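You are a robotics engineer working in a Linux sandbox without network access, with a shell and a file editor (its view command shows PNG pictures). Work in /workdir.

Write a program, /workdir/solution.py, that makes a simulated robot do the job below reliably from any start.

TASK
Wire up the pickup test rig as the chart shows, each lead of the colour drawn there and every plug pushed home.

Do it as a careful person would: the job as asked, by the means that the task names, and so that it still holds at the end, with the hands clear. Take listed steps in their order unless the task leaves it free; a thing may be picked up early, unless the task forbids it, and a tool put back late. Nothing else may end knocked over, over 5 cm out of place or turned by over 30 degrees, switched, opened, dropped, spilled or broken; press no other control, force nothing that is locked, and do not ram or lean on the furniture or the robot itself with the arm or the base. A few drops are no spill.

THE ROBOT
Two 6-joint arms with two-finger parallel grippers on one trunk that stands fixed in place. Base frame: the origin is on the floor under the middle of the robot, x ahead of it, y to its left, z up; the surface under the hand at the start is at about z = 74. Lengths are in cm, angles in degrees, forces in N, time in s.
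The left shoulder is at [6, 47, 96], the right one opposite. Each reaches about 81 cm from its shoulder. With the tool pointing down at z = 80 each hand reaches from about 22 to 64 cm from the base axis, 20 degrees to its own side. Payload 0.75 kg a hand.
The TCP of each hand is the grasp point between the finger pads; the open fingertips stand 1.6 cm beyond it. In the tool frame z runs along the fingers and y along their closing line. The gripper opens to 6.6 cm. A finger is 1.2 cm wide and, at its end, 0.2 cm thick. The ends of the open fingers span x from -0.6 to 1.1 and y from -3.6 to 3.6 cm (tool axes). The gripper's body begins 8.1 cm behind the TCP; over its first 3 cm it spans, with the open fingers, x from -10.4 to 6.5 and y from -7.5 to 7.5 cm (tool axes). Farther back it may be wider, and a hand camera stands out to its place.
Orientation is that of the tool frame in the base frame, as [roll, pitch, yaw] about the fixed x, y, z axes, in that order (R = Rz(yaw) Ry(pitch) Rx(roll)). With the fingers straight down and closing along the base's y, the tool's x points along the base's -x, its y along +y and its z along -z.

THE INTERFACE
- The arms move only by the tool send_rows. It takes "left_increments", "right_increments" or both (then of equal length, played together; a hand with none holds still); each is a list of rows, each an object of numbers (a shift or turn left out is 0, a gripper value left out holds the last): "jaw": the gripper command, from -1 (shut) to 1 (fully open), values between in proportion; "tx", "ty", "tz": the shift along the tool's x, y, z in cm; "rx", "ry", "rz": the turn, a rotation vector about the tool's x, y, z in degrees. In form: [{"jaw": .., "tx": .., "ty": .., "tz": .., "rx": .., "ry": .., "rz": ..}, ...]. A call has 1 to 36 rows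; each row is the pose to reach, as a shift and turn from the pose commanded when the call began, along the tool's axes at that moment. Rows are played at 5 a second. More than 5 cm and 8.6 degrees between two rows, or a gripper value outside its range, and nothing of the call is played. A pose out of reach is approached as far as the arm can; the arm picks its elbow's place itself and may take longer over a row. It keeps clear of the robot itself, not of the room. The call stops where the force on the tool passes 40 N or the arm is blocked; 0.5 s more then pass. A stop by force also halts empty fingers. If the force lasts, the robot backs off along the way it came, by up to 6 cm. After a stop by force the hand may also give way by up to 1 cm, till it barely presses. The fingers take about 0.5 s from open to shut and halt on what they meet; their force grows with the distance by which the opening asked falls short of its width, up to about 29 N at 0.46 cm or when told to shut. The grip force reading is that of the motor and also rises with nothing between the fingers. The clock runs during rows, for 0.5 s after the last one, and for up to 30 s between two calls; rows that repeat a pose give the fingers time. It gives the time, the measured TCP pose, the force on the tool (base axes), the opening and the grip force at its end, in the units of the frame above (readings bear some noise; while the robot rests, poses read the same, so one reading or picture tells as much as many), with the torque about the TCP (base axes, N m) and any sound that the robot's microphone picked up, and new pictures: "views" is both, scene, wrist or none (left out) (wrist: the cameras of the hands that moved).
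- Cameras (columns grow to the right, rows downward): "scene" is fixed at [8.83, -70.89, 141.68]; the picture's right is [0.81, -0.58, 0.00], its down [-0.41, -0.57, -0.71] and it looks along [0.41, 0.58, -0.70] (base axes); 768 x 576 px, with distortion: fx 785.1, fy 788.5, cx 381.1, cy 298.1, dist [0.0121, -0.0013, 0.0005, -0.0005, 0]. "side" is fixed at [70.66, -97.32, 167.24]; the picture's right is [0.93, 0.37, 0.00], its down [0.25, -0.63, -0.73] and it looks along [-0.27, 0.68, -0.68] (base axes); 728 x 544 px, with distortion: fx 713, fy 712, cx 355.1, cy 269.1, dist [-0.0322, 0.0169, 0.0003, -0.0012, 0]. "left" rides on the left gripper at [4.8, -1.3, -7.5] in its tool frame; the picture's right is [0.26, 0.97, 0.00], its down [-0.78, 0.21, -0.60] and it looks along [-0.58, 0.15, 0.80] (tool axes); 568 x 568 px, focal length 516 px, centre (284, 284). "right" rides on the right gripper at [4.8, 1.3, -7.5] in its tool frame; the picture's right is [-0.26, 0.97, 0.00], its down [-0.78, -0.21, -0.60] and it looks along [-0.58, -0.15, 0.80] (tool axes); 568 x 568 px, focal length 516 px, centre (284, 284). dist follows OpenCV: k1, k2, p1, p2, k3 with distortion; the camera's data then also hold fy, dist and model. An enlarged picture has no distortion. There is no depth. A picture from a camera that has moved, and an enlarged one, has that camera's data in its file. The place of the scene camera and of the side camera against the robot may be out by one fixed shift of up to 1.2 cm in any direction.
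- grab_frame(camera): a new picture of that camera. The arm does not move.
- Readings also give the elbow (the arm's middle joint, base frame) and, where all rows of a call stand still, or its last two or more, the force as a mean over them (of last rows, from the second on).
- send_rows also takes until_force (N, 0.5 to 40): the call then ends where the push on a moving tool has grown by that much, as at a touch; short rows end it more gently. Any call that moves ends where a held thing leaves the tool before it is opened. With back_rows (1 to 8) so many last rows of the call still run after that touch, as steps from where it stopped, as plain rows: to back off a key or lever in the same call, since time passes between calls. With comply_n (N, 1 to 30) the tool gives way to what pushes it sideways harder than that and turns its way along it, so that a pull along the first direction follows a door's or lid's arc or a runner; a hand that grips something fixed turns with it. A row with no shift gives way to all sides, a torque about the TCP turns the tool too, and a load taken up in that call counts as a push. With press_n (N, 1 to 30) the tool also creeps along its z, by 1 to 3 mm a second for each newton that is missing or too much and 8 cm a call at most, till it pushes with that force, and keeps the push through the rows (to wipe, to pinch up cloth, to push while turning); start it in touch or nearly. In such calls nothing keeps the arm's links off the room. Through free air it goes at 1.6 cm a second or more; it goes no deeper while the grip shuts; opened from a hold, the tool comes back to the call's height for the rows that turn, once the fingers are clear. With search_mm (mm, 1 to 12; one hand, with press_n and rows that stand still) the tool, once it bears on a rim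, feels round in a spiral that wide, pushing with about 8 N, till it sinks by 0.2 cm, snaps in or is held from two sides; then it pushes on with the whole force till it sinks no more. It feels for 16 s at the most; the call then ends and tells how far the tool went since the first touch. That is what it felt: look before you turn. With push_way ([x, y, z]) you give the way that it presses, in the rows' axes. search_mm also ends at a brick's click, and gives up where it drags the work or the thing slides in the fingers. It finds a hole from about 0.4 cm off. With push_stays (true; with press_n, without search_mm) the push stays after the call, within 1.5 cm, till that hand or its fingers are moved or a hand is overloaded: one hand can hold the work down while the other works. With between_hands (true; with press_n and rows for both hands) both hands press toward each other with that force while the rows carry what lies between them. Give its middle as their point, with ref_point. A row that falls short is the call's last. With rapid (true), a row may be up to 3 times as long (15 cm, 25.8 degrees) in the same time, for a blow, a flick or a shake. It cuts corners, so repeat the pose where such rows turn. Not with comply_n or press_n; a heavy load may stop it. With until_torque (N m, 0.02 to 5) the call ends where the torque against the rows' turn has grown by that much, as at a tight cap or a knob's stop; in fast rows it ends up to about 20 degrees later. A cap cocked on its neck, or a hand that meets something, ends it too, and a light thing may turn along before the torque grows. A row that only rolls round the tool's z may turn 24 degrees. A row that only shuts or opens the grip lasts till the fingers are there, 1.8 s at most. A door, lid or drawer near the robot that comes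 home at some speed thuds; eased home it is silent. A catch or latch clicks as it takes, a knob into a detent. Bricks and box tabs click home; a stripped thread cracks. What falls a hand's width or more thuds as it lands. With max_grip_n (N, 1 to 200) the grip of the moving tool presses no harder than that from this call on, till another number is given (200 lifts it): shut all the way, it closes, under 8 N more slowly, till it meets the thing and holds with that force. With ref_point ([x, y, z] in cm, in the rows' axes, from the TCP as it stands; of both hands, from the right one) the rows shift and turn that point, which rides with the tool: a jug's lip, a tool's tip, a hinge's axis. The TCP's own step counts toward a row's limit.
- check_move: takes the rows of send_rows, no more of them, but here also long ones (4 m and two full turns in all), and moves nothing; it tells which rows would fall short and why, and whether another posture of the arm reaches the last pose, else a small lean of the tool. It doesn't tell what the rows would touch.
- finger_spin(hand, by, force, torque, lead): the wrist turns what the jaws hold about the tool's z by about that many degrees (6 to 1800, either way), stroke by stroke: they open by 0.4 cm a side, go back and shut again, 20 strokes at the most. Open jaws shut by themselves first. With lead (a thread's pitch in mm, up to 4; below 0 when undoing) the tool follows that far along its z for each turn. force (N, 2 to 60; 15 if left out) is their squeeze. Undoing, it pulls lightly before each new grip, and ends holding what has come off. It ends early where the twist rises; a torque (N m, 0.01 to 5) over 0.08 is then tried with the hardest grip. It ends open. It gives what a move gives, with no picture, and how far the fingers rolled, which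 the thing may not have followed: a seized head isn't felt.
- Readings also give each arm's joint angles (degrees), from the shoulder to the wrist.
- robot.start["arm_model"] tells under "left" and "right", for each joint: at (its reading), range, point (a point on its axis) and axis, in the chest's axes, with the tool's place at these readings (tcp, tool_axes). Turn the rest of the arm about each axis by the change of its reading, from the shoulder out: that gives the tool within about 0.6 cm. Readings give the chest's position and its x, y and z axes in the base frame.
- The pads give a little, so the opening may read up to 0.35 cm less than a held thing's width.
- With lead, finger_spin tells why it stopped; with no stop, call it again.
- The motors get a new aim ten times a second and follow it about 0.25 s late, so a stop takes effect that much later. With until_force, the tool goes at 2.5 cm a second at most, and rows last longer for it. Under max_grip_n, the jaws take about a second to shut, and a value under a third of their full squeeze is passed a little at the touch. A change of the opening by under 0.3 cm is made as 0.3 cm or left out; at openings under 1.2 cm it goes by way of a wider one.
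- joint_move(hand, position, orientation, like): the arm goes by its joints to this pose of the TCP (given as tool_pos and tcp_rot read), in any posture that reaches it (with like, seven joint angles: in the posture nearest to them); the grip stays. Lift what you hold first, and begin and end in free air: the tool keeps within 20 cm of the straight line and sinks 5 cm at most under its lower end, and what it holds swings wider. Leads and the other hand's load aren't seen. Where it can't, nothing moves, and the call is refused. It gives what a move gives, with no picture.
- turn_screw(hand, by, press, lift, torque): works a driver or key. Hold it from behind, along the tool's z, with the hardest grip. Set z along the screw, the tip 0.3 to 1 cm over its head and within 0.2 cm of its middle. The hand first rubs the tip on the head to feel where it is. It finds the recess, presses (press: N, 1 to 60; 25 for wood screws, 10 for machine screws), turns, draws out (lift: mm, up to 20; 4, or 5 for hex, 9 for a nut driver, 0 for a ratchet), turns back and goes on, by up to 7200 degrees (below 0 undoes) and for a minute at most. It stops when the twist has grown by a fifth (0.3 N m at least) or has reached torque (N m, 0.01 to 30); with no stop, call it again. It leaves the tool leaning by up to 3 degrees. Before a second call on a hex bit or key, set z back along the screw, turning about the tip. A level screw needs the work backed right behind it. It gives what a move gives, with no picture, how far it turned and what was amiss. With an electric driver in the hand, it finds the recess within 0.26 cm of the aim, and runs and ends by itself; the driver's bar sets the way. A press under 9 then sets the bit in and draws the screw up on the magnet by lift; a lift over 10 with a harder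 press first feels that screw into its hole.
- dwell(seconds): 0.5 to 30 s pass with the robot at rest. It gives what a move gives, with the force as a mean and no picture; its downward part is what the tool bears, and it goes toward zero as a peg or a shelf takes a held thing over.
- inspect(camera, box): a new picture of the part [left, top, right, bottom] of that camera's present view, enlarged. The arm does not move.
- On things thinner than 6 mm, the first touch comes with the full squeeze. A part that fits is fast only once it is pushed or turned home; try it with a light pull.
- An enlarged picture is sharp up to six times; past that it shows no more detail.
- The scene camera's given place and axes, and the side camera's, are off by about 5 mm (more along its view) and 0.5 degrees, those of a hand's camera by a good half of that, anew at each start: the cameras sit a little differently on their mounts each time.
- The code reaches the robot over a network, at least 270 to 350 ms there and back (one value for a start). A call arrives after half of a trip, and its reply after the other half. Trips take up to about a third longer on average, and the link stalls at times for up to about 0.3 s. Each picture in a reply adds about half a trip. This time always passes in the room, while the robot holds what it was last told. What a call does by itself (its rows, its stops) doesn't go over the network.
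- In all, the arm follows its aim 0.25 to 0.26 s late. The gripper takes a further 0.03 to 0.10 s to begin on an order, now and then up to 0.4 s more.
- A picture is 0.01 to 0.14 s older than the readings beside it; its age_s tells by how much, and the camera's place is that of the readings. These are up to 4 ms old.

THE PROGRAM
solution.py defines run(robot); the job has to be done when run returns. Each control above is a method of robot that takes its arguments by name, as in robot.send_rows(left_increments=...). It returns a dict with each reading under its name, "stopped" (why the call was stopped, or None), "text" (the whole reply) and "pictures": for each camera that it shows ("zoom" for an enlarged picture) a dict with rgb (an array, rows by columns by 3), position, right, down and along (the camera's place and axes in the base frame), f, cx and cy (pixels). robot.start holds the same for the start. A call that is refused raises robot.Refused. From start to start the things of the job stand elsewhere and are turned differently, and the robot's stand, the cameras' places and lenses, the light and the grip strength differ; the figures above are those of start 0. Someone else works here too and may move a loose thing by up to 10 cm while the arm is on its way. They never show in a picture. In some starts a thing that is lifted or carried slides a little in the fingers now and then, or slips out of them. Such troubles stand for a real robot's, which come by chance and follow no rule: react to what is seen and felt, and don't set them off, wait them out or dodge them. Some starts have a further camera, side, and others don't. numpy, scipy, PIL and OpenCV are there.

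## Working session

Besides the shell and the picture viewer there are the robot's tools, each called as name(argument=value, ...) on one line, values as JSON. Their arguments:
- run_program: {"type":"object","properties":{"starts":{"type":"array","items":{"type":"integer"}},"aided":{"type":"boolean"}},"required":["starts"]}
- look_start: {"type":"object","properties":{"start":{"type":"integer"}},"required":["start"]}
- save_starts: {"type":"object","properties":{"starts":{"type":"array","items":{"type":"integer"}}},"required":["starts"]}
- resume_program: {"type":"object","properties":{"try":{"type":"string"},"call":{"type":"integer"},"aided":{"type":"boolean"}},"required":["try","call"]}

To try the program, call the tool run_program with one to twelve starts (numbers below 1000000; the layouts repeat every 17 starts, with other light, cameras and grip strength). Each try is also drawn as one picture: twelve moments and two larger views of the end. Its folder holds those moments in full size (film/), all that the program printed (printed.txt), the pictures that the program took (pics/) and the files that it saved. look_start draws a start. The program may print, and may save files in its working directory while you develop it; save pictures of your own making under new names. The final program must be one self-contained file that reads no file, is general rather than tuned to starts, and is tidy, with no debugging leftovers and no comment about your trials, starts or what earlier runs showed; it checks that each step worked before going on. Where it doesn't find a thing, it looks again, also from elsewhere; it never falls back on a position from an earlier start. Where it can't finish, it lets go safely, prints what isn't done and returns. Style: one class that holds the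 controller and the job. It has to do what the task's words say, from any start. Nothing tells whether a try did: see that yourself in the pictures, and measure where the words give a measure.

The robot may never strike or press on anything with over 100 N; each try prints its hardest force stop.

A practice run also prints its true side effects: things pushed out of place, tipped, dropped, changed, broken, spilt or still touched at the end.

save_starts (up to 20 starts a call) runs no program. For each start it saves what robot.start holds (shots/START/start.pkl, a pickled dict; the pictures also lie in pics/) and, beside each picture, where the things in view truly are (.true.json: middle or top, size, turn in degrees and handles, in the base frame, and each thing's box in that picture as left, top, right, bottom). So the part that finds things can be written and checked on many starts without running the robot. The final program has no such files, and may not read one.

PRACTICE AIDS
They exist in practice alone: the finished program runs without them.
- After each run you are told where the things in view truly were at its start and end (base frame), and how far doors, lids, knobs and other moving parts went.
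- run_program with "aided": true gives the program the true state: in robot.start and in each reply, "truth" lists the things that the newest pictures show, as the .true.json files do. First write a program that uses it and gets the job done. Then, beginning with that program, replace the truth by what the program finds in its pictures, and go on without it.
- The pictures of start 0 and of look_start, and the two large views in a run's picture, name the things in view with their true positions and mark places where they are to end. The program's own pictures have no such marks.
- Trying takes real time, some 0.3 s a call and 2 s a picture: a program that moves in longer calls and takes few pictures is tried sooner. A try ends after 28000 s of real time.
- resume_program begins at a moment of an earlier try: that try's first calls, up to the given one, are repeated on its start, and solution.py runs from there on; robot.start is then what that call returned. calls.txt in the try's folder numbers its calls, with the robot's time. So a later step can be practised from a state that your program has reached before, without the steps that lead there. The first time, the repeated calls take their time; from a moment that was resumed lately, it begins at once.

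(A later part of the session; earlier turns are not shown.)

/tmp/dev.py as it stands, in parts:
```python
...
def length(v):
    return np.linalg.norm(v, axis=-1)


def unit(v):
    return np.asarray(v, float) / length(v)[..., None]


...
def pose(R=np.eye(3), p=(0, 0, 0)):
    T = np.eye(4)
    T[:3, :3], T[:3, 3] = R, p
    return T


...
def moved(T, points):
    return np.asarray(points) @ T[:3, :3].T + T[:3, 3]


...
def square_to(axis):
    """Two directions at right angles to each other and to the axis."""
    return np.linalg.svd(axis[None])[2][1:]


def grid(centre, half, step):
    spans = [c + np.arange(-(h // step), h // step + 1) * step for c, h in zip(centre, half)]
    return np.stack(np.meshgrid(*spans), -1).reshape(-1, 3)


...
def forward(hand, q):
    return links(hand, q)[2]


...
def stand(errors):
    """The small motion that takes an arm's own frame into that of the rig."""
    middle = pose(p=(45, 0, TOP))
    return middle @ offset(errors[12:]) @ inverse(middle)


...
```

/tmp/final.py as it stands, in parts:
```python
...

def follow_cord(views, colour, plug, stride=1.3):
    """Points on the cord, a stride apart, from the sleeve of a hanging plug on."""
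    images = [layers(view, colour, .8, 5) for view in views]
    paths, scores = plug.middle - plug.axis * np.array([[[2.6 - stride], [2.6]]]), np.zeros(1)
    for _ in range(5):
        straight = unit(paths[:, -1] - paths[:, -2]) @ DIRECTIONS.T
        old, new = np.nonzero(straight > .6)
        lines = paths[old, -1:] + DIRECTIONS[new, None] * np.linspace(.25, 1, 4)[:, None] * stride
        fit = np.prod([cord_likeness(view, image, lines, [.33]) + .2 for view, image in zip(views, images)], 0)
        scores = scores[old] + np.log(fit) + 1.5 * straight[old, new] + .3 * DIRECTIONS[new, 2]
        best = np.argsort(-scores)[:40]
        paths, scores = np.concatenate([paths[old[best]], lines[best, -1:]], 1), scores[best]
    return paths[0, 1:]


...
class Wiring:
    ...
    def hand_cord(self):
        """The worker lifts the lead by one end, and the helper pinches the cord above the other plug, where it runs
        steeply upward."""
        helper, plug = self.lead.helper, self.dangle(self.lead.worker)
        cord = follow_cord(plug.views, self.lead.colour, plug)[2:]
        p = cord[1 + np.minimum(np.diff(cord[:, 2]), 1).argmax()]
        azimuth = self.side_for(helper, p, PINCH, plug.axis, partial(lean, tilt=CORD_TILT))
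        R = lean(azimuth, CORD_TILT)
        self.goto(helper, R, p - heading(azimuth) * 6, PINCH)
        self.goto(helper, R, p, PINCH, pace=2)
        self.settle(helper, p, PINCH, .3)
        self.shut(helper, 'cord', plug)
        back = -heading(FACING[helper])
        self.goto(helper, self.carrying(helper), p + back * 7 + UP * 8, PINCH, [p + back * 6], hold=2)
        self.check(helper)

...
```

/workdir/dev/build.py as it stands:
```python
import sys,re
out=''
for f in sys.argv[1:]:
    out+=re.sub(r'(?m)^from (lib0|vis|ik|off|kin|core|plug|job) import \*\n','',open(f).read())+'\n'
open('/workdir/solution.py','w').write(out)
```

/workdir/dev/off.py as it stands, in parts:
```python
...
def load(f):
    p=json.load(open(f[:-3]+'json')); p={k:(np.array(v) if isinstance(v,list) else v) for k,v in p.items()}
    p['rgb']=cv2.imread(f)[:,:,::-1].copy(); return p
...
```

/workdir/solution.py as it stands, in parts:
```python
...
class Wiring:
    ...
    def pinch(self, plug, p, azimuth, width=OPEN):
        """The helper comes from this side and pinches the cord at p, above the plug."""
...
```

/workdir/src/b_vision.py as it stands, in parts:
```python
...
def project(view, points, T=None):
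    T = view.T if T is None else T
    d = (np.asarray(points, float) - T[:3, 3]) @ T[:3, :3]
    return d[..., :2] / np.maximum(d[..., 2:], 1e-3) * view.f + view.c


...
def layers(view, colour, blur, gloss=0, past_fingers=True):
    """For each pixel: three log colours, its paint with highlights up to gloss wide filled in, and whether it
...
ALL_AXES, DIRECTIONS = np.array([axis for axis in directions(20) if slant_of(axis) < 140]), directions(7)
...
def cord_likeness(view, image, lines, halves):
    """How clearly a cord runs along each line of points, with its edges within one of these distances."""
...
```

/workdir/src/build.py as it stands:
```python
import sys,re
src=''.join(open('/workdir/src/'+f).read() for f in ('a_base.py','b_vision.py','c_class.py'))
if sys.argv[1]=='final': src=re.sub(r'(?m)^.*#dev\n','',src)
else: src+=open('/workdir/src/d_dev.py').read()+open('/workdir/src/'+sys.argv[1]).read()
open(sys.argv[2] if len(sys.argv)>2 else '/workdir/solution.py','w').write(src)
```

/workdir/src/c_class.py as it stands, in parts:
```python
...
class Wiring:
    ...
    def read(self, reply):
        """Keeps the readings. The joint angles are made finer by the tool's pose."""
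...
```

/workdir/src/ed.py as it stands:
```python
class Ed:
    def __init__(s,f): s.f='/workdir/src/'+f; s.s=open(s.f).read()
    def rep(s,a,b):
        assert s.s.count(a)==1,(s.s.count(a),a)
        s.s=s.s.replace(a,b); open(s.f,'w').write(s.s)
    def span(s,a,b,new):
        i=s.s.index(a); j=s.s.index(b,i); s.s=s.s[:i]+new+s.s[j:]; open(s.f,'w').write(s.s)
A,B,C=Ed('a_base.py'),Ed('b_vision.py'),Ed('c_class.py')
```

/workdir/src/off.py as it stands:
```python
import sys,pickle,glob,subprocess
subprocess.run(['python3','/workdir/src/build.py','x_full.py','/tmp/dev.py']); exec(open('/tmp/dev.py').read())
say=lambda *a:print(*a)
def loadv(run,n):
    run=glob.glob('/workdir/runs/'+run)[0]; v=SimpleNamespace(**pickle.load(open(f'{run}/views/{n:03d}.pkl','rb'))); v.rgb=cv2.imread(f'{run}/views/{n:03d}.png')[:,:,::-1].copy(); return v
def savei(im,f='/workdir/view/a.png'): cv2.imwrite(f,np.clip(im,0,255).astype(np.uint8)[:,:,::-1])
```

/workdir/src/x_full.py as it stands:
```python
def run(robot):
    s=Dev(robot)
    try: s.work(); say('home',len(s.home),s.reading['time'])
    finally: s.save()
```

View /workdir/view/a.png

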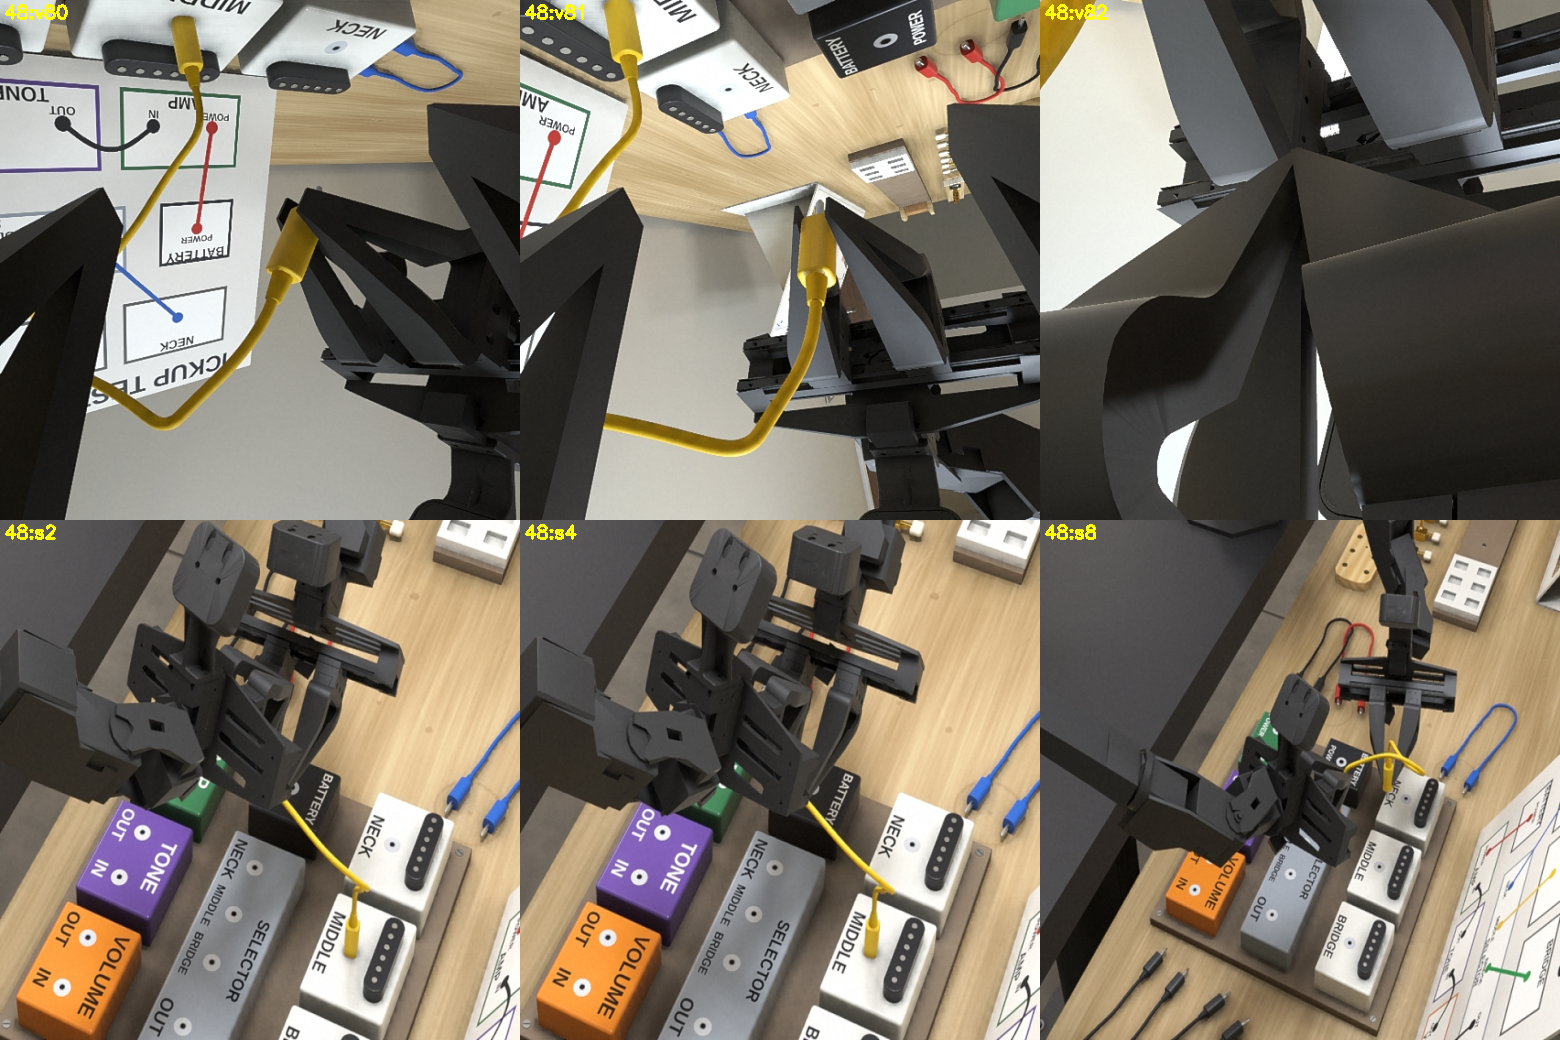

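```bash
cd /workdir; cat > /tmp/hb.py <<'E'
exec(open('/workdir/src/off.py').read())
import glob,re
np.set_printoptions(precision=2,suppress=True)
def follow2(views, colour, plug, slack, stride=1.3):
    images = [layers(view, colour, .8, 5) for view in views]
    aside = grid((0, 0, 0), (slack, slack, 0), .25)[:, :2] @ square_to(plug.axis)
    paths = plug.middle + aside[:, None] - plug.axis * np.array([[2.6 - stride], [2.6]])
    scores = -.3 * length(aside) ** 2
    for _ in range(5):
        straight = unit(paths[:, -1] - paths[:, -2]) @ DIRECTIONS.T
        old, new = np.nonzero(straight > .6)
        lines = paths[old, -1:] + DIRECTIONS[new, None] * np.linspace(.25, 1, 4)[:, None] * stride
        fit = np.prod([cord_likeness(view, image, lines, [.33]) + .2 for view, image in zip(views, images)], 0)
        scores = scores[old] + np.log(fit) + 1.5 * straight[old, new] + .3 * DIRECTIONS[new, 2]
        best = np.argsort(-scores)[:40]
        paths, scores = np.concatenate([paths[old[best]], lines[best, -1:]], 1), scores[best]
    return paths[0, 1:],scores[0]
ims=[]
for d in sorted(glob.glob('runs/050_start*')):
    T=open(d+'/say.txt').read(); r=d[5:]; L=None
    for m in re.finditer(r" step (\w+) \['[^']*'\] \[\] plug None call (\d+) [^\n]*\n  pinch \[([^]]*)\] kink \S+ azimuth (\S+) \[([^]]*)\]",T):
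        L=L or pickle.load(open(d+'/log.pkl','rb')); call=int(m[2]); st=pickle.load(open(f'{d}/states/{call:04d}.pkl','rb')); w=st['lead'].worker; a=st['arms'][w]
        ns=[]
        for f in sorted(glob.glob(d+'/views/*.pkl')):
            v=pickle.load(open(f,'rb'))
            if v['call']>call and len(ns)<2: ns.append(v['n']); c=v['call']
        views=[loadv(r,n) for n in ns]
        o=[o for _,_,o in L[:c] if w+'_joint angles' in o][-1]; q=np.delete(o[w+'_joint angles'],2)
        tool=stand(a.errors)@forward(w,q+a.errors[:6])@pose(p=a.tips)
        plug=SimpleNamespace(middle=moved(tool,a.plug.middle),axis=tool[:3,:3]@a.plug.axis)
        c0,s0=follow2(views,m[1],plug,0); t=time.time(); c1,s1=follow2(views,m[1],plug,1.5)
        print(r[9:],call,m[1],'old',c0[2:4].mean(0)-plug.middle,round(s0,1),'new',c1[2:4].mean(0)-plug.middle,round(s1,1),'start',c1[0]-c0[0],round(time.time()-t,1))
        for v in views:
            im=v.rgb.copy()
            for c,col in((c0,(255,0,255)),(c1,(0,255,255))):
                for p in project(v,c): cv2.circle(im,tuple(int(x) for x in p),4,col,-1)
            ims.append(cv2.resize(im,(260,260),interpolation=cv2.INTER_AREA))
while len(ims)%6: ims.append(ims[0]*0)
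savei(np.vstack([np.hstack(ims[i:i+6]) for i in range(0,len(ims),6)]))
E
python3 /tmp/hb.py
```

```text
45 364 black old [-0.55 -0.06  5.78] 7.7 new [-0.29  0.14  5.8 ] 7.9 start [ 0.25 -0.    0.  ] 0.3
48 174 yellow old [-0.12  1.02  5.75] -7.1 new [2.87 0.8  4.99] 0.2 start [ 0.79  0.08 -0.01] 0.3
48 188 yellow old [-0.12  1.01  5.76] -7.1 new [3.   0.58 5.08] -0.0 start [ 1.03  0.03 -0.  ] 0.3
48 201 yellow old [-0.09  0.99  5.76] -7.1 new [3.04 0.83 4.85] 0.1 start [ 0.78 -0.09  0.01] 0.3
49 104 yellow old [ 0.86 -0.88  5.57] 8.4 new [ 0.99 -0.75  5.62] 8.6 start [ 0.   -0.25  0.  ] 0.3
49 239 blue old [ 1.2  -0.16  5.54] 8.1 new [ 1.2  -0.16  5.54] 8.1 start [0. 0. 0.] 0.3
49 819 red old [ 0.78 -0.95  5.57] 8.3 new [ 0.74 -1.11  5.62] 8.4 start [ 0.   -0.25 -0.  ] 0.3
50 318 green old [ 0.   -0.01  5.81] 7.0 new [ 0.05 -0.07  5.81] 7.0 start [-0.25  0.   -0.  ] 0.3
50 443 black old [-0.5  -0.1   5.79] 7.4 new [-0.89 -0.32  5.82] 7.8 start [-0.51 -0.49  0.01] 0.3
53 169 blue old [ 0.67 -0.21  5.65] 7.7 new [ 0.7  -0.    5.67] 8.0 start [-0.25  0.    0.  ] 0.2
58 461 black old [-0.49 -1.82  5.15] 6.7 new [-0.58 -1.85  5.54] 7.9 start [ 0.   -0.75 -0.  ] 0.2
58 644 black old [-0.11 -0.3   5.47] 6.8 new [-0.22 -0.38  5.9 ] 7.7 start [0.23 0.82 0.29] 0.2
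58 653 black old [-0.19 -0.78  5.6 ] 6.6 new [-0.07 -0.34  5.84] 7.8 start [0.47 0.6  0.2 ] 0.2
59 182 blue old [ 0.81 -0.05  5.61] 7.9 new [ 0.74 -0.13  5.67] 8.3 start [-0.    0.25 -0.  ] 0.2
59 474 black old [-0.37  0.22  5.79] 8.5 new [-0.29  0.13  5.83] 8.5 start [-0.25  0.25  0.  ] 0.2
```

View /workdir/view/a.png

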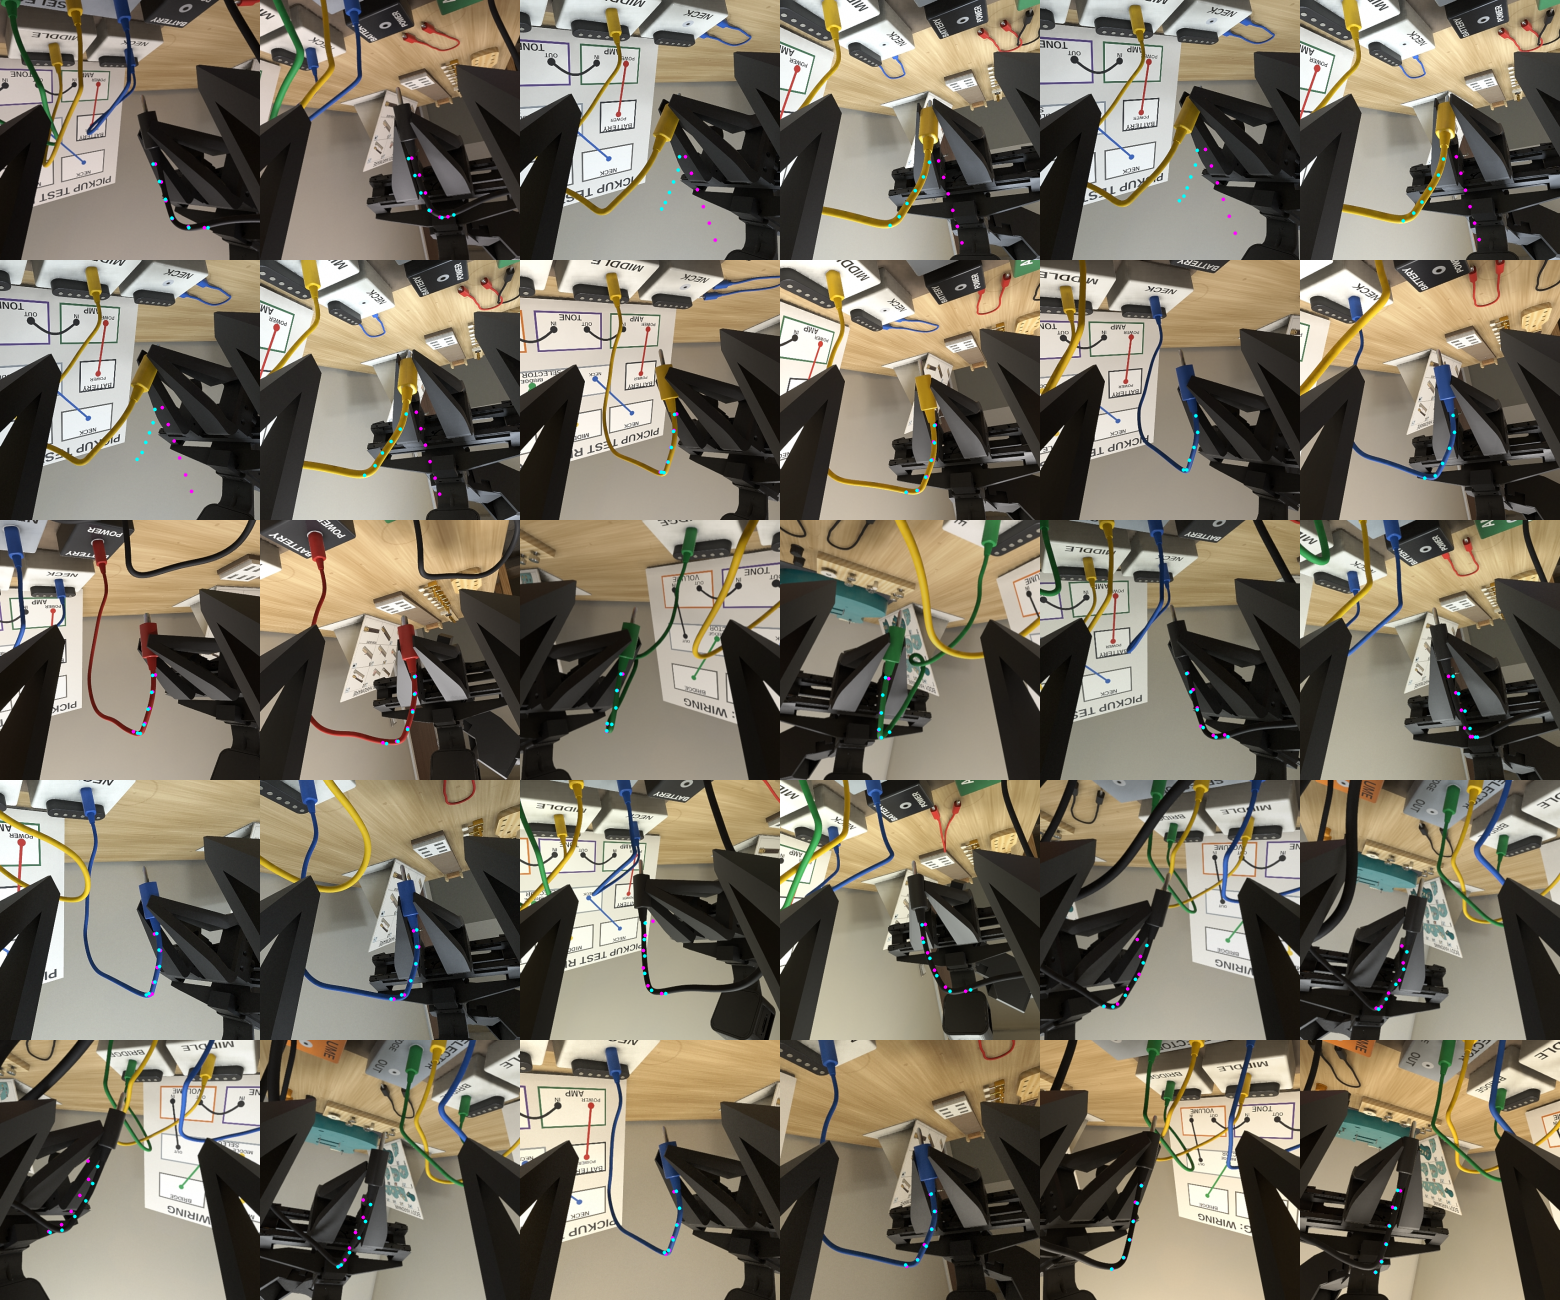

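```bash
cd /workdir; python3 - <<'E'
s=open('/tmp/hb.py').read()
a=s.index("    aside = grid"); b=s.index("    for _ in range(5)")
s=s[:a]+'''    axes = np.r_[[plug.axis], DIRECTIONS[DIRECTIONS @ plug.axis > np.cos(np.radians(slack))]]
    paths, scores = plug.middle - axes[:, None] * np.array([[2.6 - stride], [2.6]]), 2 * axes @ plug.axis - 2
'''+s[b:]
s=s.replace("plug,1.5)","plug,50)")
open('/tmp/hb2.py','w').write(s)
E
python3 /tmp/hb2.py
```

```text
45 364 black old [-0.55 -0.06  5.78] 7.7 new [-0.6  -0.11  5.77] 8.0 start [-0.34 -0.32 -0.04] 0.3
48 174 yellow old [-0.12  1.02  5.75] -7.1 new [ 0.18 -4.25  3.52] 6.6 start [ 0.18 -1.9  -0.32] 0.3
48 188 yellow old [-0.12  1.01  5.76] -7.1 new [ 0.18 -4.25  3.52] 6.6 start [ 0.17 -1.9  -0.33] 0.3
48 201 yellow old [-0.09  0.99  5.76] -7.1 new [ 0.41 -4.28  3.71] 6.9 start [ 0.3  -2.11 -0.51] 0.3
49 104 yellow old [ 0.86 -0.88  5.57] 8.4 new [ 0.82 -0.87  5.61] 8.6 start [ 0.07 -0.17 -0.  ] 0.3
49 239 blue old [ 1.2  -0.16  5.54] 8.1 new [ 1.2  -0.16  5.54] 8.1 start [0. 0. 0.] 0.3
49 819 red old [ 0.78 -0.95  5.57] 8.3 new [ 0.83 -0.99  5.61] 8.4 start [ 0.09 -0.13 -0.  ] 0.3
50 318 green old [ 0.   -0.01  5.81] 7.0 new [0.01 0.04 5.81] 7.0 start [-0.15 -0.   -0.  ] 0.4
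50 443 black old [-0.5  -0.1   5.79] 7.4 new [-0.45 -0.19  5.61] 7.8 start [-0.51 -0.65 -0.12] 0.3
53 169 blue old [ 0.67 -0.21  5.65] 7.7 new [ 0.66 -0.23  5.65] 8.0 start [-0.17  0.01 -0.  ] 0.3
58 461 black old [-0.49 -1.82  5.15] 6.7 new [-0.49 -1.87  5.48] 8.2 start [ 0.1  -0.76 -0.12] 0.3
58 644 black old [-0.11 -0.3   5.47] 6.8 new [-0.2  -0.45  5.69] 7.8 start [0.45 0.69 0.1 ] 0.3
58 653 black old [-0.19 -0.78  5.6 ] 6.6 new [-0.43 -0.2   5.76] 7.9 start [-0.17  0.82  0.13] 0.2
59 182 blue old [ 0.81 -0.05  5.61] 7.9 new [ 0.74 -0.07  5.61] 8.4 start [-0.09  0.46 -0.04] 0.2
59 474 black old [-0.37  0.22  5.79] 8.5 new [-0.28  0.08  5.83] 8.7 start [-0.16  0.05 -0.  ] 0.2
```

```bash
cd /workdir/src; python3 - <<'E'
from ed import *
B.span("def follow_cord","    for _ in range(5):\n        straight",'''def follow_cord(views, colour, plug, doubt=0, stride=1.3):
    """Points on the cord, a stride apart, from the sleeve of a plug on. The plug's axis may be off by this doubt."""
    images = [layers(view, colour, .8, 5) for view in views]
    axes = np.r_[[plug.axis], DIRECTIONS[DIRECTIONS @ plug.axis > np.cos(np.radians(doubt))]]
    paths, scores = plug.middle - axes[:, None] * np.array([[2.6 - stride], [2.6]]), 2 * axes @ plug.axis
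''')
C.rep("self.lead.colour, plug)\n        self.pinch(plug, cord[2:4]","self.lead.colour, plug, 50)\n        self.pinch(plug, cord[2:4]")
E
sed -i 's/MOST=4/MOST=7/' d_dev.py; python3 build.py x_full.py; python3 -m pyflakes /workdir/solution.py 2>/dev/null | head; python3 build.py final /tmp/final.py; awk 'length>120' /tmp/final.py | wc -l; wc -l /tmp/final.py
```

```text
0
1661 /tmp/final.py
```

run_program(starts=[48,58,102,103,104,107,109,111,113,115,117,118], aided=true)

```text
start 48: the program ran to its end; ended at 1852 s after 723 calls; force stops 0; side effects: none; picture: runs/054_start48/film.png
truly, at the start (base frame, cm): blue lead middle [59.1, 29.5, 74.3]; blue plug middle [58.8, 20.0, 74.6], turned 122.0 degrees; blue plug middle [54.9, 20.9, 74.6], turned 33.0 degrees; yellow lead middle [44.6, 33.9, 74.3]; yellow plug middle [46.7, 24.6, 74.6], turned 115.0 degrees; yellow plug middle [42.7, 24.5, 74.6], turned 124.0 degrees; red lead middle [34.6, 34.7, 74.4]; red plug middle [38.8, 26.0, 74.6], turned 26.0 degrees; red plug middle [34.9, 26.0, 74.6], turned 36.0 degrees; black lead middle [30.0, 34.4, 74.4]; black plug middle [31.3, 25.4, 74.6], turned -104.0 degrees; black plug middle [27.6, 24.8, 74.6], turned 153.0 degrees; green lead middle [51.4, -38.6, 74.3]; green plug middle [53.8, -29.4, 74.6], turned 46.0 degrees; green plug middle [49.8, -29.3, 74.6], turned 133.0 degrees; black lead middle [35.4, -33.2, 74.3]
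truly, at the end (base frame, cm): blue lead middle [47.5, 3.2, 86.9]; blue plug middle [41.1, 2.1, 79.3], turned 97.0 degrees; blue plug middle [51.7, 9.5, 79.3], turned 108.0 degrees; yellow lead middle [46.8, -5.1, 87.0]; yellow plug middle [41.1, -2.7, 79.3], turned 94.0 degrees; yellow plug middle [51.7, -1.5, 79.3], turned 102.0 degrees; red lead middle [35.5, 9.3, 87.6]; red plug middle [30.3, 11.9, 79.5], turned 98.0 degrees; red plug middle [41.1, 11.1, 79.6], turned 103.0 degrees; black lead middle [28.1, 5.7, 86.8]; black plug middle [30.3, 0.9, 79.3], turned 87.0 degrees; black plug middle [30.3, 7.1, 79.3], turned 90.0 degrees; green lead middle [46.9, -7.8, 87.4]; green plug middle [41.1, -7.5, 79.3], turned 84.0 degrees; green plug middle [51.7, -12.5, 79.3], turned 73.0 degrees; black lead middle [28.4, -8.7, 87.1]

start 58: the program ran to its end; ended at 2077 s after 818 calls; force stops 0; side effects: none; picture: runs/054_start58/film.png
truly, at the start (base frame, cm): blue lead middle [67.1, 43.4, 74.3]; blue plug middle [70.0, 34.3, 74.6], turned 142.0 degrees; blue plug middle [66.1, 33.9, 74.6], turned 53.0 degrees; yellow lead middle [54.4, 39.9, 74.3]; yellow plug middle [58.9, 31.5, 74.6], turned 150.0 degrees; yellow plug middle [55.0, 30.3, 74.6], turned 156.0 degrees; red lead middle [51.8, 42.2, 74.5]; red plug middle [50.7, 32.9, 74.6], turned -174.0 degrees; red plug middle [47.0, 34.4, 74.6], turned 159.0 degrees; black lead middle [35.5, 44.9, 74.3]; black plug middle [41.4, 37.4, 74.6], turned 164.0 degrees; black plug middle [37.8, 35.6, 74.6], turned 145.0 degrees; green lead middle [68.1, -22.8, 74.3]; green plug middle [67.9, -13.3, 74.6], turned 61.0 degrees; green plug middle [64.1, -14.2, 74.6], turned 148.0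 degrees; black lead middle [61.4, -23.9, 74.3]
truly, at the end (base frame, cm): blue lead middle [57.5, 12.9, 86.5]; blue plug middle [51.1, 12.1, 79.3], turned 107.0 degrees; blue plug middle [61.7, 19.5, 79.3], turned 106.0 degrees; yellow lead middle [56.9, 4.8, 87.1]; yellow plug middle [51.1, 7.3, 79.3], turned 103.0 degrees; yellow plug middle [61.7, 8.5, 79.3], turned 111.0 degrees; red lead middle [45.8, 19.5, 87.8]; red plug middle [40.3, 21.9, 79.5], turned 108.0 degrees; red plug middle [51.1, 21.0, 79.5], turned 110.0 degrees; black lead middle [38.4, 15.1, 87.6]; black plug middle [40.3, 10.9, 79.3], turned 99.0 degrees; black plug middle [40.3, 17.1, 79.3], turned 110.0 degrees; green lead middle [57.2, 2.4, 87.2]; green plug middle [51.1, 2.5, 79.3], turned 73.0 degrees; green plug middle [61.7, -2.5, 79.3], turned 66.0 degrees; black lead middle [45.4, -2.5, 87.8]

start 102: the program ran to its end; ended at 1845 s after 696 calls; force stops 0; side effects: none; picture: runs/054_start102/film.png
truly, at the start (base frame, cm): blue lead middle [56.1, 25.7, 74.3]; blue plug middle [57.3, 16.3, 74.6], turned 131.0 degrees; blue plug middle [53.3, 16.6, 74.6], turned 42.0 degrees; yellow lead middle [49.8, 27.4, 74.3]; yellow plug middle [48.3, 18.0, 74.6], turned 94.0 degrees; yellow plug middle [44.5, 19.4, 74.6], turned 102.0 degrees; red lead middle [38.1, 26.2, 74.3]; red plug middle [38.4, 16.9, 74.6], turned 130.0 degrees; red plug middle [34.5, 17.6, 74.6], turned 126.0 degrees; black lead middle [24.3, 25.5, 74.3]; black plug middle [26.7, 16.2, 74.6], turned 141.0 degrees; black plug middle [22.7, 16.1, 74.6], turned 122.0 degrees; green lead middle [58.6, -40.0, 74.3]; green plug middle [54.9, -31.2, 74.6], turned 82.0 degrees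; green plug middle [51.7, -33.5, 74.6], turned 170.0 degrees; black lead middle [44.2, -41.9, 74.3]
truly, at the end (base frame, cm): blue lead middle [47.6, -1.9, 86.7]; blue plug middle [41.1, -2.9, 79.3], turned 96.0 degrees; blue plug middle [51.7, 4.5, 79.3], turned 106.0 degrees; yellow lead middle [46.8, -10.2, 86.9]; yellow plug middle [41.1, -7.7, 79.3], turned 92.0 degrees; yellow plug middle [51.7, -6.5, 79.3], turned 104.0 degrees; red lead middle [35.4, 4.4, 87.7]; red plug middle [30.3, 6.9, 79.5], turned 92.0 degrees; red plug middle [41.1, 6.0, 79.5], turned 98.0 degrees; black lead middle [28.5, 0.5, 87.3]; black plug middle [30.3, -4.1, 79.3], turned 84.0 degrees; black plug middle [30.3, 2.1, 79.3], turned 85.0 degrees; green lead middle [47.0, -12.6, 87.3]; green plug middle [41.1, -12.5, 79.3], turned 75.0 degrees; green plug middle [51.7, -17.5, 79.3], turned 69.0 degrees; black lead middle [28.9, -13.1, 87.6]

start 103: the program ran to its end; ended at 1866 s after 727 calls; force stops 0; side effects: none; picture: runs/054_start103/film.png
truly, at the start (base frame, cm): blue lead middle [57.3, 31.0, 74.3]; blue plug middle [56.3, 21.5, 74.6], turned 118.0 degrees; blue plug middle [52.5, 22.7, 74.6], turned 29.0 degrees; yellow lead middle [43.5, 31.1, 74.3]; yellow plug middle [47.7, 22.5, 74.6], turned 104.0 degrees; yellow plug middle [43.9, 21.6, 74.6], turned 75.0 degrees; red lead middle [40.2, 35.1, 74.4]; red plug middle [40.1, 26.0, 74.6], turned -171.0 degrees; red plug middle [36.0, 26.6, 74.6], turned 161.0 degrees; black lead middle [26.1, 33.8, 74.3]; black plug middle [27.6, 24.3, 74.6], turned 135.0 degrees; black plug middle [23.6, 24.5, 74.6], turned 117.0 degrees; green lead middle [52.3, -34.1, 74.3]; green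 plug middle [53.3, -24.6, 74.6], turned 54.0 degrees; green plug middle [49.3, -25.0, 74.6], turned 141.0 degrees; black lead middle [39.6, -37.0, 74.3]
truly, at the end (base frame, cm): blue lead middle [47.6, 3.1, 86.8]; blue plug middle [41.1, 2.1, 79.3], turned 93.0 degrees; blue plug middle [51.7, 9.5, 79.3], turned 102.0 degrees; yellow lead middle [46.8, -5.2, 87.0]; yellow plug middle [41.1, -2.7, 79.3], turned 90.0 degrees; yellow plug middle [51.7, -1.5, 79.3], turned 103.0 degrees; red lead middle [35.4, 9.9, 87.9]; red plug middle [30.3, 12.0, 79.6], turned 99.0 degrees; red plug middle [41.1, 11.0, 79.5], turned 104.0 degrees; black lead middle [28.1, 5.8, 86.7]; black plug middle [30.3, 0.9, 79.3], turned 88.0 degrees; black plug middle [30.3, 7.1, 79.3], turned 92.0 degrees; green lead middle [46.9, -7.7, 87.3]; green plug middle [41.1, -7.5, 79.3], turned 79.0 degrees; green plug middle [51.7, -12.5, 79.3], turned 74.0 degrees; black lead middle [28.3, -8.7, 86.9]

start 104: the program ran to its end; ended at 1801 s after 667 calls; force stops 0; side effects: none; picture: runs/054_start104/film.png
truly, at the start (base frame, cm): blue lead middle [68.8, 31.9, 74.3]; blue plug middle [71.7, 22.8, 74.6], turned 141.0 degrees; blue plug middle [67.7, 22.4, 74.6], turned 52.0 degrees; yellow lead middle [55.7, 32.6, 74.3]; yellow plug middle [56.8, 22.6, 74.6], turned 35.0 degrees; yellow plug middle [52.3, 24.2, 74.6], turned 132.0 degrees; red lead middle [48.3, 30.3, 74.3]; red plug middle [49.7, 21.4, 74.6], turned 144.0 degrees; red plug middle [45.6, 21.1, 74.6], turned 31.0 degrees; black lead middle [34.4, 31.6, 74.3]; black plug middle [37.0, 22.3, 74.6], turned 142.0 degrees; black plug middle [33.0, 22.1, 74.6], turned 123.0 degrees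; green lead middle [61.6, -37.1, 74.3]; green plug middle [62.3, -27.6, 74.6], turned 56.0 degrees; green plug middle [58.4, -28.2, 74.6], turned 144.0 degrees; black lead middle [50.8, -34.9, 74.3]
truly, at the end (base frame, cm): blue lead middle [57.5, 3.3, 86.9]; blue plug middle [51.1, 2.1, 79.3], turned 105.0 degrees; blue plug middle [61.7, 9.5, 79.3], turned 111.0 degrees; yellow lead middle [56.8, 1.1, 86.0]; yellow plug middle [61.7, -1.5, 79.3], turned -25.0 degrees; yellow plug middle [51.1, -2.7, 79.3], turned 107.0 degrees; red lead middle [45.5, 9.4, 87.7]; red plug middle [40.3, 11.8, 79.5], turned 99.0 degrees; red plug middle [51.1, 11.0, 79.5], turned 111.0 degrees; black lead middle [38.4, 5.2, 87.4]; black plug middle [40.3, 0.9, 79.3], turned 97.0 degrees; black plug middle [40.3, 7.1, 79.3], turned 101.0 degrees; green lead middle [57.3, -7.2, 86.9]; green plug middle [51.1, -7.5, 79.3], turned 71.0 degrees; green plug middle [61.7, -12.5, 79.3], turned 73.0 degrees; black lead middle [38.7, -8.1, 87.6]

start 107: the program ran to its end; ended at 1982 s after 764 calls; force stops 0; side effects: none; picture: runs/054_start107/film.png
truly, at the start (base frame, cm): blue lead middle [66.2, 35.0, 74.3]; blue plug middle [66.1, 25.5, 74.6], turned 123.0 degrees; blue plug middle [62.2, 26.4, 74.6], turned 34.0 degrees; yellow lead middle [56.1, 29.5, 74.3]; yellow plug middle [58.6, 20.3, 74.6], turned 121.0 degrees; yellow plug middle [54.6, 20.0, 74.6], turned 128.0 degrees; red lead middle [50.2, 33.9, 74.3]; red plug middle [49.6, 24.6, 74.6], turned 124.0 degrees; red plug middle [45.7, 25.8, 74.6], turned 120.0 degrees; black lead middle [37.7, 34.6, 74.3]; black plug middle [41.5, 25.8, 74.6], turned 149.0 degrees; black plug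 middle [37.5, 25.1, 74.6], turned 130.0 degrees; green lead middle [60.8, -36.4, 74.3]; green plug middle [63.2, -27.1, 74.6], turned 45.0 degrees; green plug middle [59.2, -27.0, 74.6], turned 133.0 degrees; black lead middle [48.4, -33.6, 74.3]
truly, at the end (base frame, cm): blue lead middle [57.5, 3.3, 86.9]; blue plug middle [51.1, 2.1, 79.3], turned 104.0 degrees; blue plug middle [61.7, 9.5, 79.3], turned 110.0 degrees; yellow lead middle [56.6, -3.6, 88.0]; yellow plug middle [51.1, -2.7, 79.3], turned 102.0 degrees; yellow plug middle [61.7, -1.5, 79.3], turned 120.0 degrees; red lead middle [45.4, 9.8, 87.8]; red plug middle [40.3, 12.0, 79.5], turned 103.0 degrees; red plug middle [51.1, 11.1, 79.6], turned 106.0 degrees; black lead middle [38.2, 5.3, 87.3]; black plug middle [40.3, 0.9, 79.3], turned 96.0 degrees; black plug middle [40.3, 7.1, 79.3], turned 100.0 degrees; green lead middle [57.1, -7.3, 87.1]; green plug middle [51.1, -7.5, 79.3], turned 73.0 degrees; green plug middle [61.7, -12.5, 79.3], turned 75.0 degrees; black lead middle [39.3, -8.2, 87.8]

start 109: the program ran to its end; ended at 2697 s after 1122 calls; force stops 0; side effects: tr power lead is still touched; picture: runs/054_start109/film.png
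truly, at the start (base frame, cm): blue lead middle [67.1, 43.4, 74.3]; blue plug middle [70.0, 34.3, 74.6], turned 142.0 degrees; blue plug middle [66.1, 33.9, 74.6], turned 53.0 degrees; yellow lead middle [54.4, 39.9, 74.3]; yellow plug middle [58.9, 31.5, 74.6], turned 150.0 degrees; yellow plug middle [55.0, 30.3, 74.6], turned 156.0 degrees; red lead middle [51.8, 42.2, 74.5]; red plug middle [50.7, 32.9, 74.6], turned -174.0 degrees; red plug middle [47.0, 34.4, 74.6], turned 159.0 degrees; black lead middle [35.5, 44.9, 74.3]; black plug middle [41.4, 37.4, 74.6], turned 164.0 degrees; black plug middle [37.8, 35.6, 74.6], turned 145.0 degrees; green lead middle [68.1, -22.8, 74.3]; green plug middle [67.9, -13.3, 74.6], turned 61.0 degrees; green plug middle [64.1, -14.2, 74.6], turned 148.0 degrees; black lead middle [61.4, -23.9, 74.3]
truly, at the end (base frame, cm): blue lead middle [57.5, 13.0, 86.7]; blue plug middle [51.1, 12.1, 79.3], turned 107.0 degrees; blue plug middle [61.7, 19.5, 79.3], turned 108.0 degrees; yellow lead middle [57.0, 5.0, 87.2]; yellow plug middle [51.1, 7.3, 79.3], turned 103.0 degrees; yellow plug middle [61.7, 8.5, 79.3], turned 110.0 degrees; red lead middle [62.6, 46.7, 83.1]; red plug middle [61.0, 38.1, 87.2], turned 170.0 degrees; red plug middle [55.1, 41.8, 75.2], turned 138.0 degrees; black lead middle [38.3, 16.8, 85.7]; black plug middle [40.3, 10.9, 79.3], turned 99.0 degrees; black plug middle [40.3, 17.1, 79.3], turned 19.0 degrees; green lead middle [57.1, 2.1, 87.4]; green plug middle [51.1, 2.5, 79.3], turned 74.0 degrees; green plug middle [61.7, -2.5, 79.3], turned 64.0 degrees; black lead middle [46.4, -0.6, 85.9]
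black lead: the plug has turned in the fingers
black lead: the plug does not snap into volume out
black lead: the right hand does not have the plug
black lead: the plug has turned in the fingers
black lead: the plug does not go into volume out
black lead: stopped in row 3 (right hand): the arm was blocked (hand on the other arm); the commanded pose is now the measured one
black lead: the right hand does not reach that far
red lead: the left hand does not have the plug

start 111: the program ran to its end; ended at 1950 s after 743 calls; force stops 0; side effects: none; picture: runs/054_start111/film.png
truly, at the start (base frame, cm): blue lead middle [64.9, 30.2, 74.3]; blue plug middle [67.3, 21.0, 74.6], turned 138.0 degrees; blue plug middle [63.3, 20.8, 74.6], turned 50.0 degrees; yellow lead middle [58.0, 34.4, 74.3]; yellow plug middle [58.4, 24.9, 74.6], turned 105.0 degrees; yellow plug middle [54.4, 25.6, 74.6], turned 114.0 degrees; red lead middle [45.1, 33.1, 74.3]; red plug middle [48.3, 24.4, 74.6], turned 148.0 degrees; red plug middle [44.3, 23.8, 74.6], turned 144.0 degrees; black lead middle [34.6, 29.5, 74.3]; black plug middle [36.8, 20.2, 74.6], turned 139.0 degrees; black plug middle [32.8, 20.2, 74.6], turned 121.0 degrees; green lead middle [60.7, -39.7, 74.3]; green plug middle [59.9, -30.6, 74.6], turned 40.0 degrees; green plug middle [56.0, -31.3, 74.6], turned 127.0 degrees; black lead middle [50.2, -33.8, 74.3]
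truly, at the end (base frame, cm): blue lead middle [57.7, 3.1, 86.8]; blue plug middle [51.1, 2.1, 79.3], turned 105.0 degrees; blue plug middle [61.7, 9.5, 79.3], turned 110.0 degrees; yellow lead middle [56.7, -4.8, 87.3]; yellow plug middle [51.1, -2.7, 79.3], turned 103.0 degrees; yellow plug middle [61.7, -1.5, 79.3], turned 116.0 degrees; red lead middle [45.8, 9.5, 87.7]; red plug middle [40.3, 11.9, 79.5], turned 103.0 degrees; red plug middle [51.1, 11.0, 79.5], turned 105.0 degrees; black lead middle [37.9, 5.5, 86.9]; black plug middle [40.3, 0.9, 79.3], turned 91.0 degrees; black plug middle [40.3, 7.1, 79.3], turned 100.0 degrees; green lead middle [56.6, -8.2, 87.6]; green plug middle [51.1, -7.5, 79.3], turned 72.0 degrees; green plug middle [61.7, -12.5, 79.3], turned 73.0 degrees; black lead middle [38.7, -8.0, 87.6]

start 113: the program ran to its end; ended at 1991 s after 771 calls; force stops 0; side effects: none; picture: runs/054_start113/film.png
truly, at the start (base frame, cm): blue lead middle [72.1, 29.7, 74.3]; blue plug middle [68.4, 20.9, 74.6], turned 101.0 degrees; blue plug middle [65.1, 23.1, 74.6], turned 12.0 degrees; yellow lead middle [56.2, 34.9, 74.3]; yellow plug middle [59.7, 26.0, 74.6], turned 124.0 degrees; yellow plug middle [55.7, 25.3, 74.6], turned 133.0 degrees; red lead middle [46.7, 33.2, 74.3]; red plug middle [51.3, 25.2, 74.6], turned 158.0 degrees; red plug middle [47.5, 24.0, 74.6], turned 154.0 degrees; black lead middle [39.2, 31.2, 74.3]; black plug middle [38.7, 21.6, 74.6], turned 124.0 degrees; black plug middle [34.9, 22.6, 74.6], turned 107.0 degrees; green lead middle [65.4, -37.1, 74.3]; green plug middle [62.8, -28.0, 74.6], turned 76.0 degrees; green plug middle [59.2, -29.9, 74.6], turned 163.0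 degrees; black lead middle [53.2, -33.7, 74.3]
truly, at the end (base frame, cm): blue lead middle [57.9, 3.1, 86.7]; blue plug middle [51.1, 2.1, 79.3], turned 107.0 degrees; blue plug middle [61.7, 9.5, 79.3], turned 110.0 degrees; yellow lead middle [56.9, -5.0, 87.1]; yellow plug middle [51.1, -2.7, 79.3], turned 102.0 degrees; yellow plug middle [61.7, -1.5, 79.3], turned 121.0 degrees; red lead middle [45.6, 9.8, 87.8]; red plug middle [40.3, 11.9, 79.5], turned 100.0 degrees; red plug middle [51.1, 11.0, 79.5], turned 111.0 degrees; black lead middle [38.3, 5.4, 87.3]; black plug middle [40.3, 0.9, 79.3], turned 96.0 degrees; black plug middle [40.3, 7.1, 79.3], turned 100.0 degrees; green lead middle [56.9, -7.9, 87.4]; green plug middle [51.1, -7.5, 79.3], turned 77.0 degrees; green plug middle [61.7, -12.5, 79.3], turned 74.0 degrees; black lead middle [38.0, -8.5, 86.9]

start 115: the program ran to its end; ended at 2458 s after 956 calls; force stops 0; side effects: none; picture: runs/054_start115/film.png
truly, at the start (base frame, cm): blue lead middle [62.6, 37.2, 74.3]; blue plug middle [62.1, 27.7, 74.6], turned 121.0 degrees; blue plug middle [58.3, 28.7, 74.6], turned 32.0 degrees; yellow lead middle [52.2, 34.5, 74.3]; yellow plug middle [54.4, 25.2, 74.6], turned 116.0 degrees; yellow plug middle [50.4, 25.1, 74.6], turned 124.0 degrees; red lead middle [40.9, 39.1, 74.3]; red plug middle [45.7, 31.2, 74.6], turned 152.0 degrees; red plug middle [41.9, 29.8, 74.6], turned 59.0 degrees; black lead middle [34.1, 37.4, 74.3]; black plug middle [34.6, 27.8, 74.6], turned 133.0 degrees; black plug middle [30.6, 28.5, 74.6], turned 128.0 degrees; green lead middle [55.0, -30.9, 74.3]; green plug middle [56.6, -21.5, 74.6], turned 50.0 degrees;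 green plug middle [52.6, -21.7, 74.6], turned 138.0 degrees; black lead middle [47.7, -29.9, 74.3]
truly, at the end (base frame, cm): blue lead middle [52.4, 8.3, 86.9]; blue plug middle [46.1, 7.1, 79.3], turned 103.0 degrees; blue plug middle [56.7, 14.5, 79.3], turned 106.0 degrees; yellow lead middle [51.8, -0.1, 87.0]; yellow plug middle [46.1, 2.3, 79.3], turned 96.0 degrees; yellow plug middle [56.7, 3.5, 79.3], turned 102.0 degrees; red lead middle [40.7, 13.8, 87.4]; red plug middle [35.4, 16.8, 79.6], turned 112.0 degrees; red plug middle [46.1, 16.0, 79.5], turned 107.0 degrees; black lead middle [33.2, 10.4, 87.2]; black plug middle [35.3, 5.9, 79.3], turned 90.0 degrees; black plug middle [35.3, 12.1, 79.3], turned 104.0 degrees; green lead middle [52.0, -2.6, 87.3]; green plug middle [46.1, -2.5, 79.3], turned 81.0 degrees; green plug middle [56.7, -7.5, 79.3], turned 69.0 degrees; black lead middle [33.4, -3.4, 87.2]
red lead: the plug has turned in the fingers
red lead: the plug has turned in the fingers
red lead: the plug has turned in the fingers

start 117: the program ran to its end; ended at 1877 s after 710 calls; force stops 0; side effects: none; picture: runs/054_start117/film.png
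truly, at the start (base frame, cm): blue lead middle [63.3, 40.7, 74.3]; blue plug middle [68.6, 32.8, 74.6], turned 158.0 degrees; blue plug middle [64.9, 31.3, 74.6], turned 69.0 degrees; yellow lead middle [54.4, 41.6, 74.3]; yellow plug middle [57.0, 32.4, 74.6], turned 121.0 degrees; yellow plug middle [53.0, 32.2, 74.6], turned 128.0 degrees; red lead middle [47.7, 40.9, 74.3]; red plug middle [48.5, 31.7, 74.6], turned 133.0 degrees; red plug middle [44.6, 32.1, 74.6], turned 129.0 degrees; black lead middle [36.3, 42.6, 74.3]; black plug middle [37.7, 33.1, 74.6], turned 134.0 degrees; black plug middle [33.7, 33.4, 74.6], turned 116.0 degrees; green lead middle [61.4, -26.0, 74.3]; green plug middle [65.0, -17.2, 74.6], turned 38.0 degrees; green plug middle [61.0, -16.5, 74.6], turned 126.0 degrees; black lead middle [47.6, -22.5, 74.4]
truly, at the end (base frame, cm): blue lead middle [57.3, 13.1, 86.8]; blue plug middle [51.1, 12.1, 79.3], turned 111.0 degrees; blue plug middle [61.7, 19.5, 79.3], turned 106.0 degrees; yellow lead middle [56.7, 5.0, 87.1]; yellow plug middle [51.1, 7.3, 79.3], turned 107.0 degrees; yellow plug middle [61.7, 8.5, 79.3], turned 108.0 degrees; red lead middle [45.6, 19.6, 87.8]; red plug middle [40.3, 21.9, 79.5], turned 105.0 degrees; red plug middle [51.1, 21.1, 79.5], turned 108.0 degrees; black lead middle [38.1, 16.9, 85.2]; black plug middle [40.3, 10.9, 79.3], turned 102.0 degrees; black plug middle [40.3, 17.1, 79.3], turned 19.0 degrees; green lead middle [56.9, 2.2, 87.4]; green plug middle [51.1, 2.5, 79.3], turned 79.0 degrees; green plug middle [61.7, -2.5, 79.3], turned 71.0 degrees; black lead middle [38.2, 1.1, 86.6]

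start 118: the program ran to its end; ended at 1932 s after 728 calls; force stops 1, the hardest at 40 N; side effects: none; picture: runs/054_start118/film.png
truly, at the start (base frame, cm): blue lead middle [63.9, 37.6, 74.3]; blue plug middle [63.1, 28.1, 74.6], turned 119.0 degrees; blue plug middle [59.3, 29.2, 74.6], turned 30.0 degrees; yellow lead middle [52.7, 35.7, 74.3]; yellow plug middle [54.4, 26.3, 74.6], turned 113.0 degrees; yellow plug middle [50.4, 26.4, 74.6], turned 122.0 degrees; red lead middle [44.6, 35.5, 74.3]; red plug middle [46.1, 26.3, 74.6], turned 137.0 degrees; red plug middle [42.1, 26.5, 74.6], turned 133.0 degrees; black lead middle [31.0, 39.2, 74.3]; black plug middle [34.3, 30.2, 74.6], turned 147.0 degrees; black plug middle [30.3, 29.6, 74.6], turned 128.0 degrees; green lead middle [51.8, -35.8, 75.3]; green plug middle [56.5, -27.6, 74.6], turned -178.0 degrees; green plug middle [53.1, -27.3, 74.7], turned 83.0 degrees; black lead middle [44.7, -29.3, 74.3]
truly, at the end (base frame, cm): blue lead middle [52.4, 8.4, 87.0]; blue plug middle [46.1, 7.1, 79.3], turned 104.0 degrees; blue plug middle [56.7, 14.5, 79.3], turned 111.0 degrees; yellow lead middle [51.8, 0.4, 87.4]; yellow plug middle [46.1, 2.3, 79.3], turned 102.0 degrees; yellow plug middle [56.7, 3.5, 79.3], turned 108.0 degrees; red lead middle [40.8, 14.7, 87.8]; red plug middle [35.3, 16.9, 79.5], turned 108.0 degrees; red plug middle [46.1, 16.0, 79.5], turned 112.0 degrees; black lead middle [33.6, 10.4, 87.4]; black plug middle [35.3, 5.9, 79.3], turned 95.0 degrees; black plug middle [35.3, 12.1, 79.3], turned 99.0 degrees; green lead middle [51.0, -4.6, 85.9]; green plug middle [56.7, -7.5, 79.3], turned -105.0 degrees; green plug middle [46.1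, -2.5, 79.3], turned 79.0 degrees; black lead middle [33.2, -3.7, 86.9]
green lead: stopped in row 4 (right hand): the force on the tool passed its limit at 40 N (the readings are from after the stop); the commanded pose is now the measured one
```

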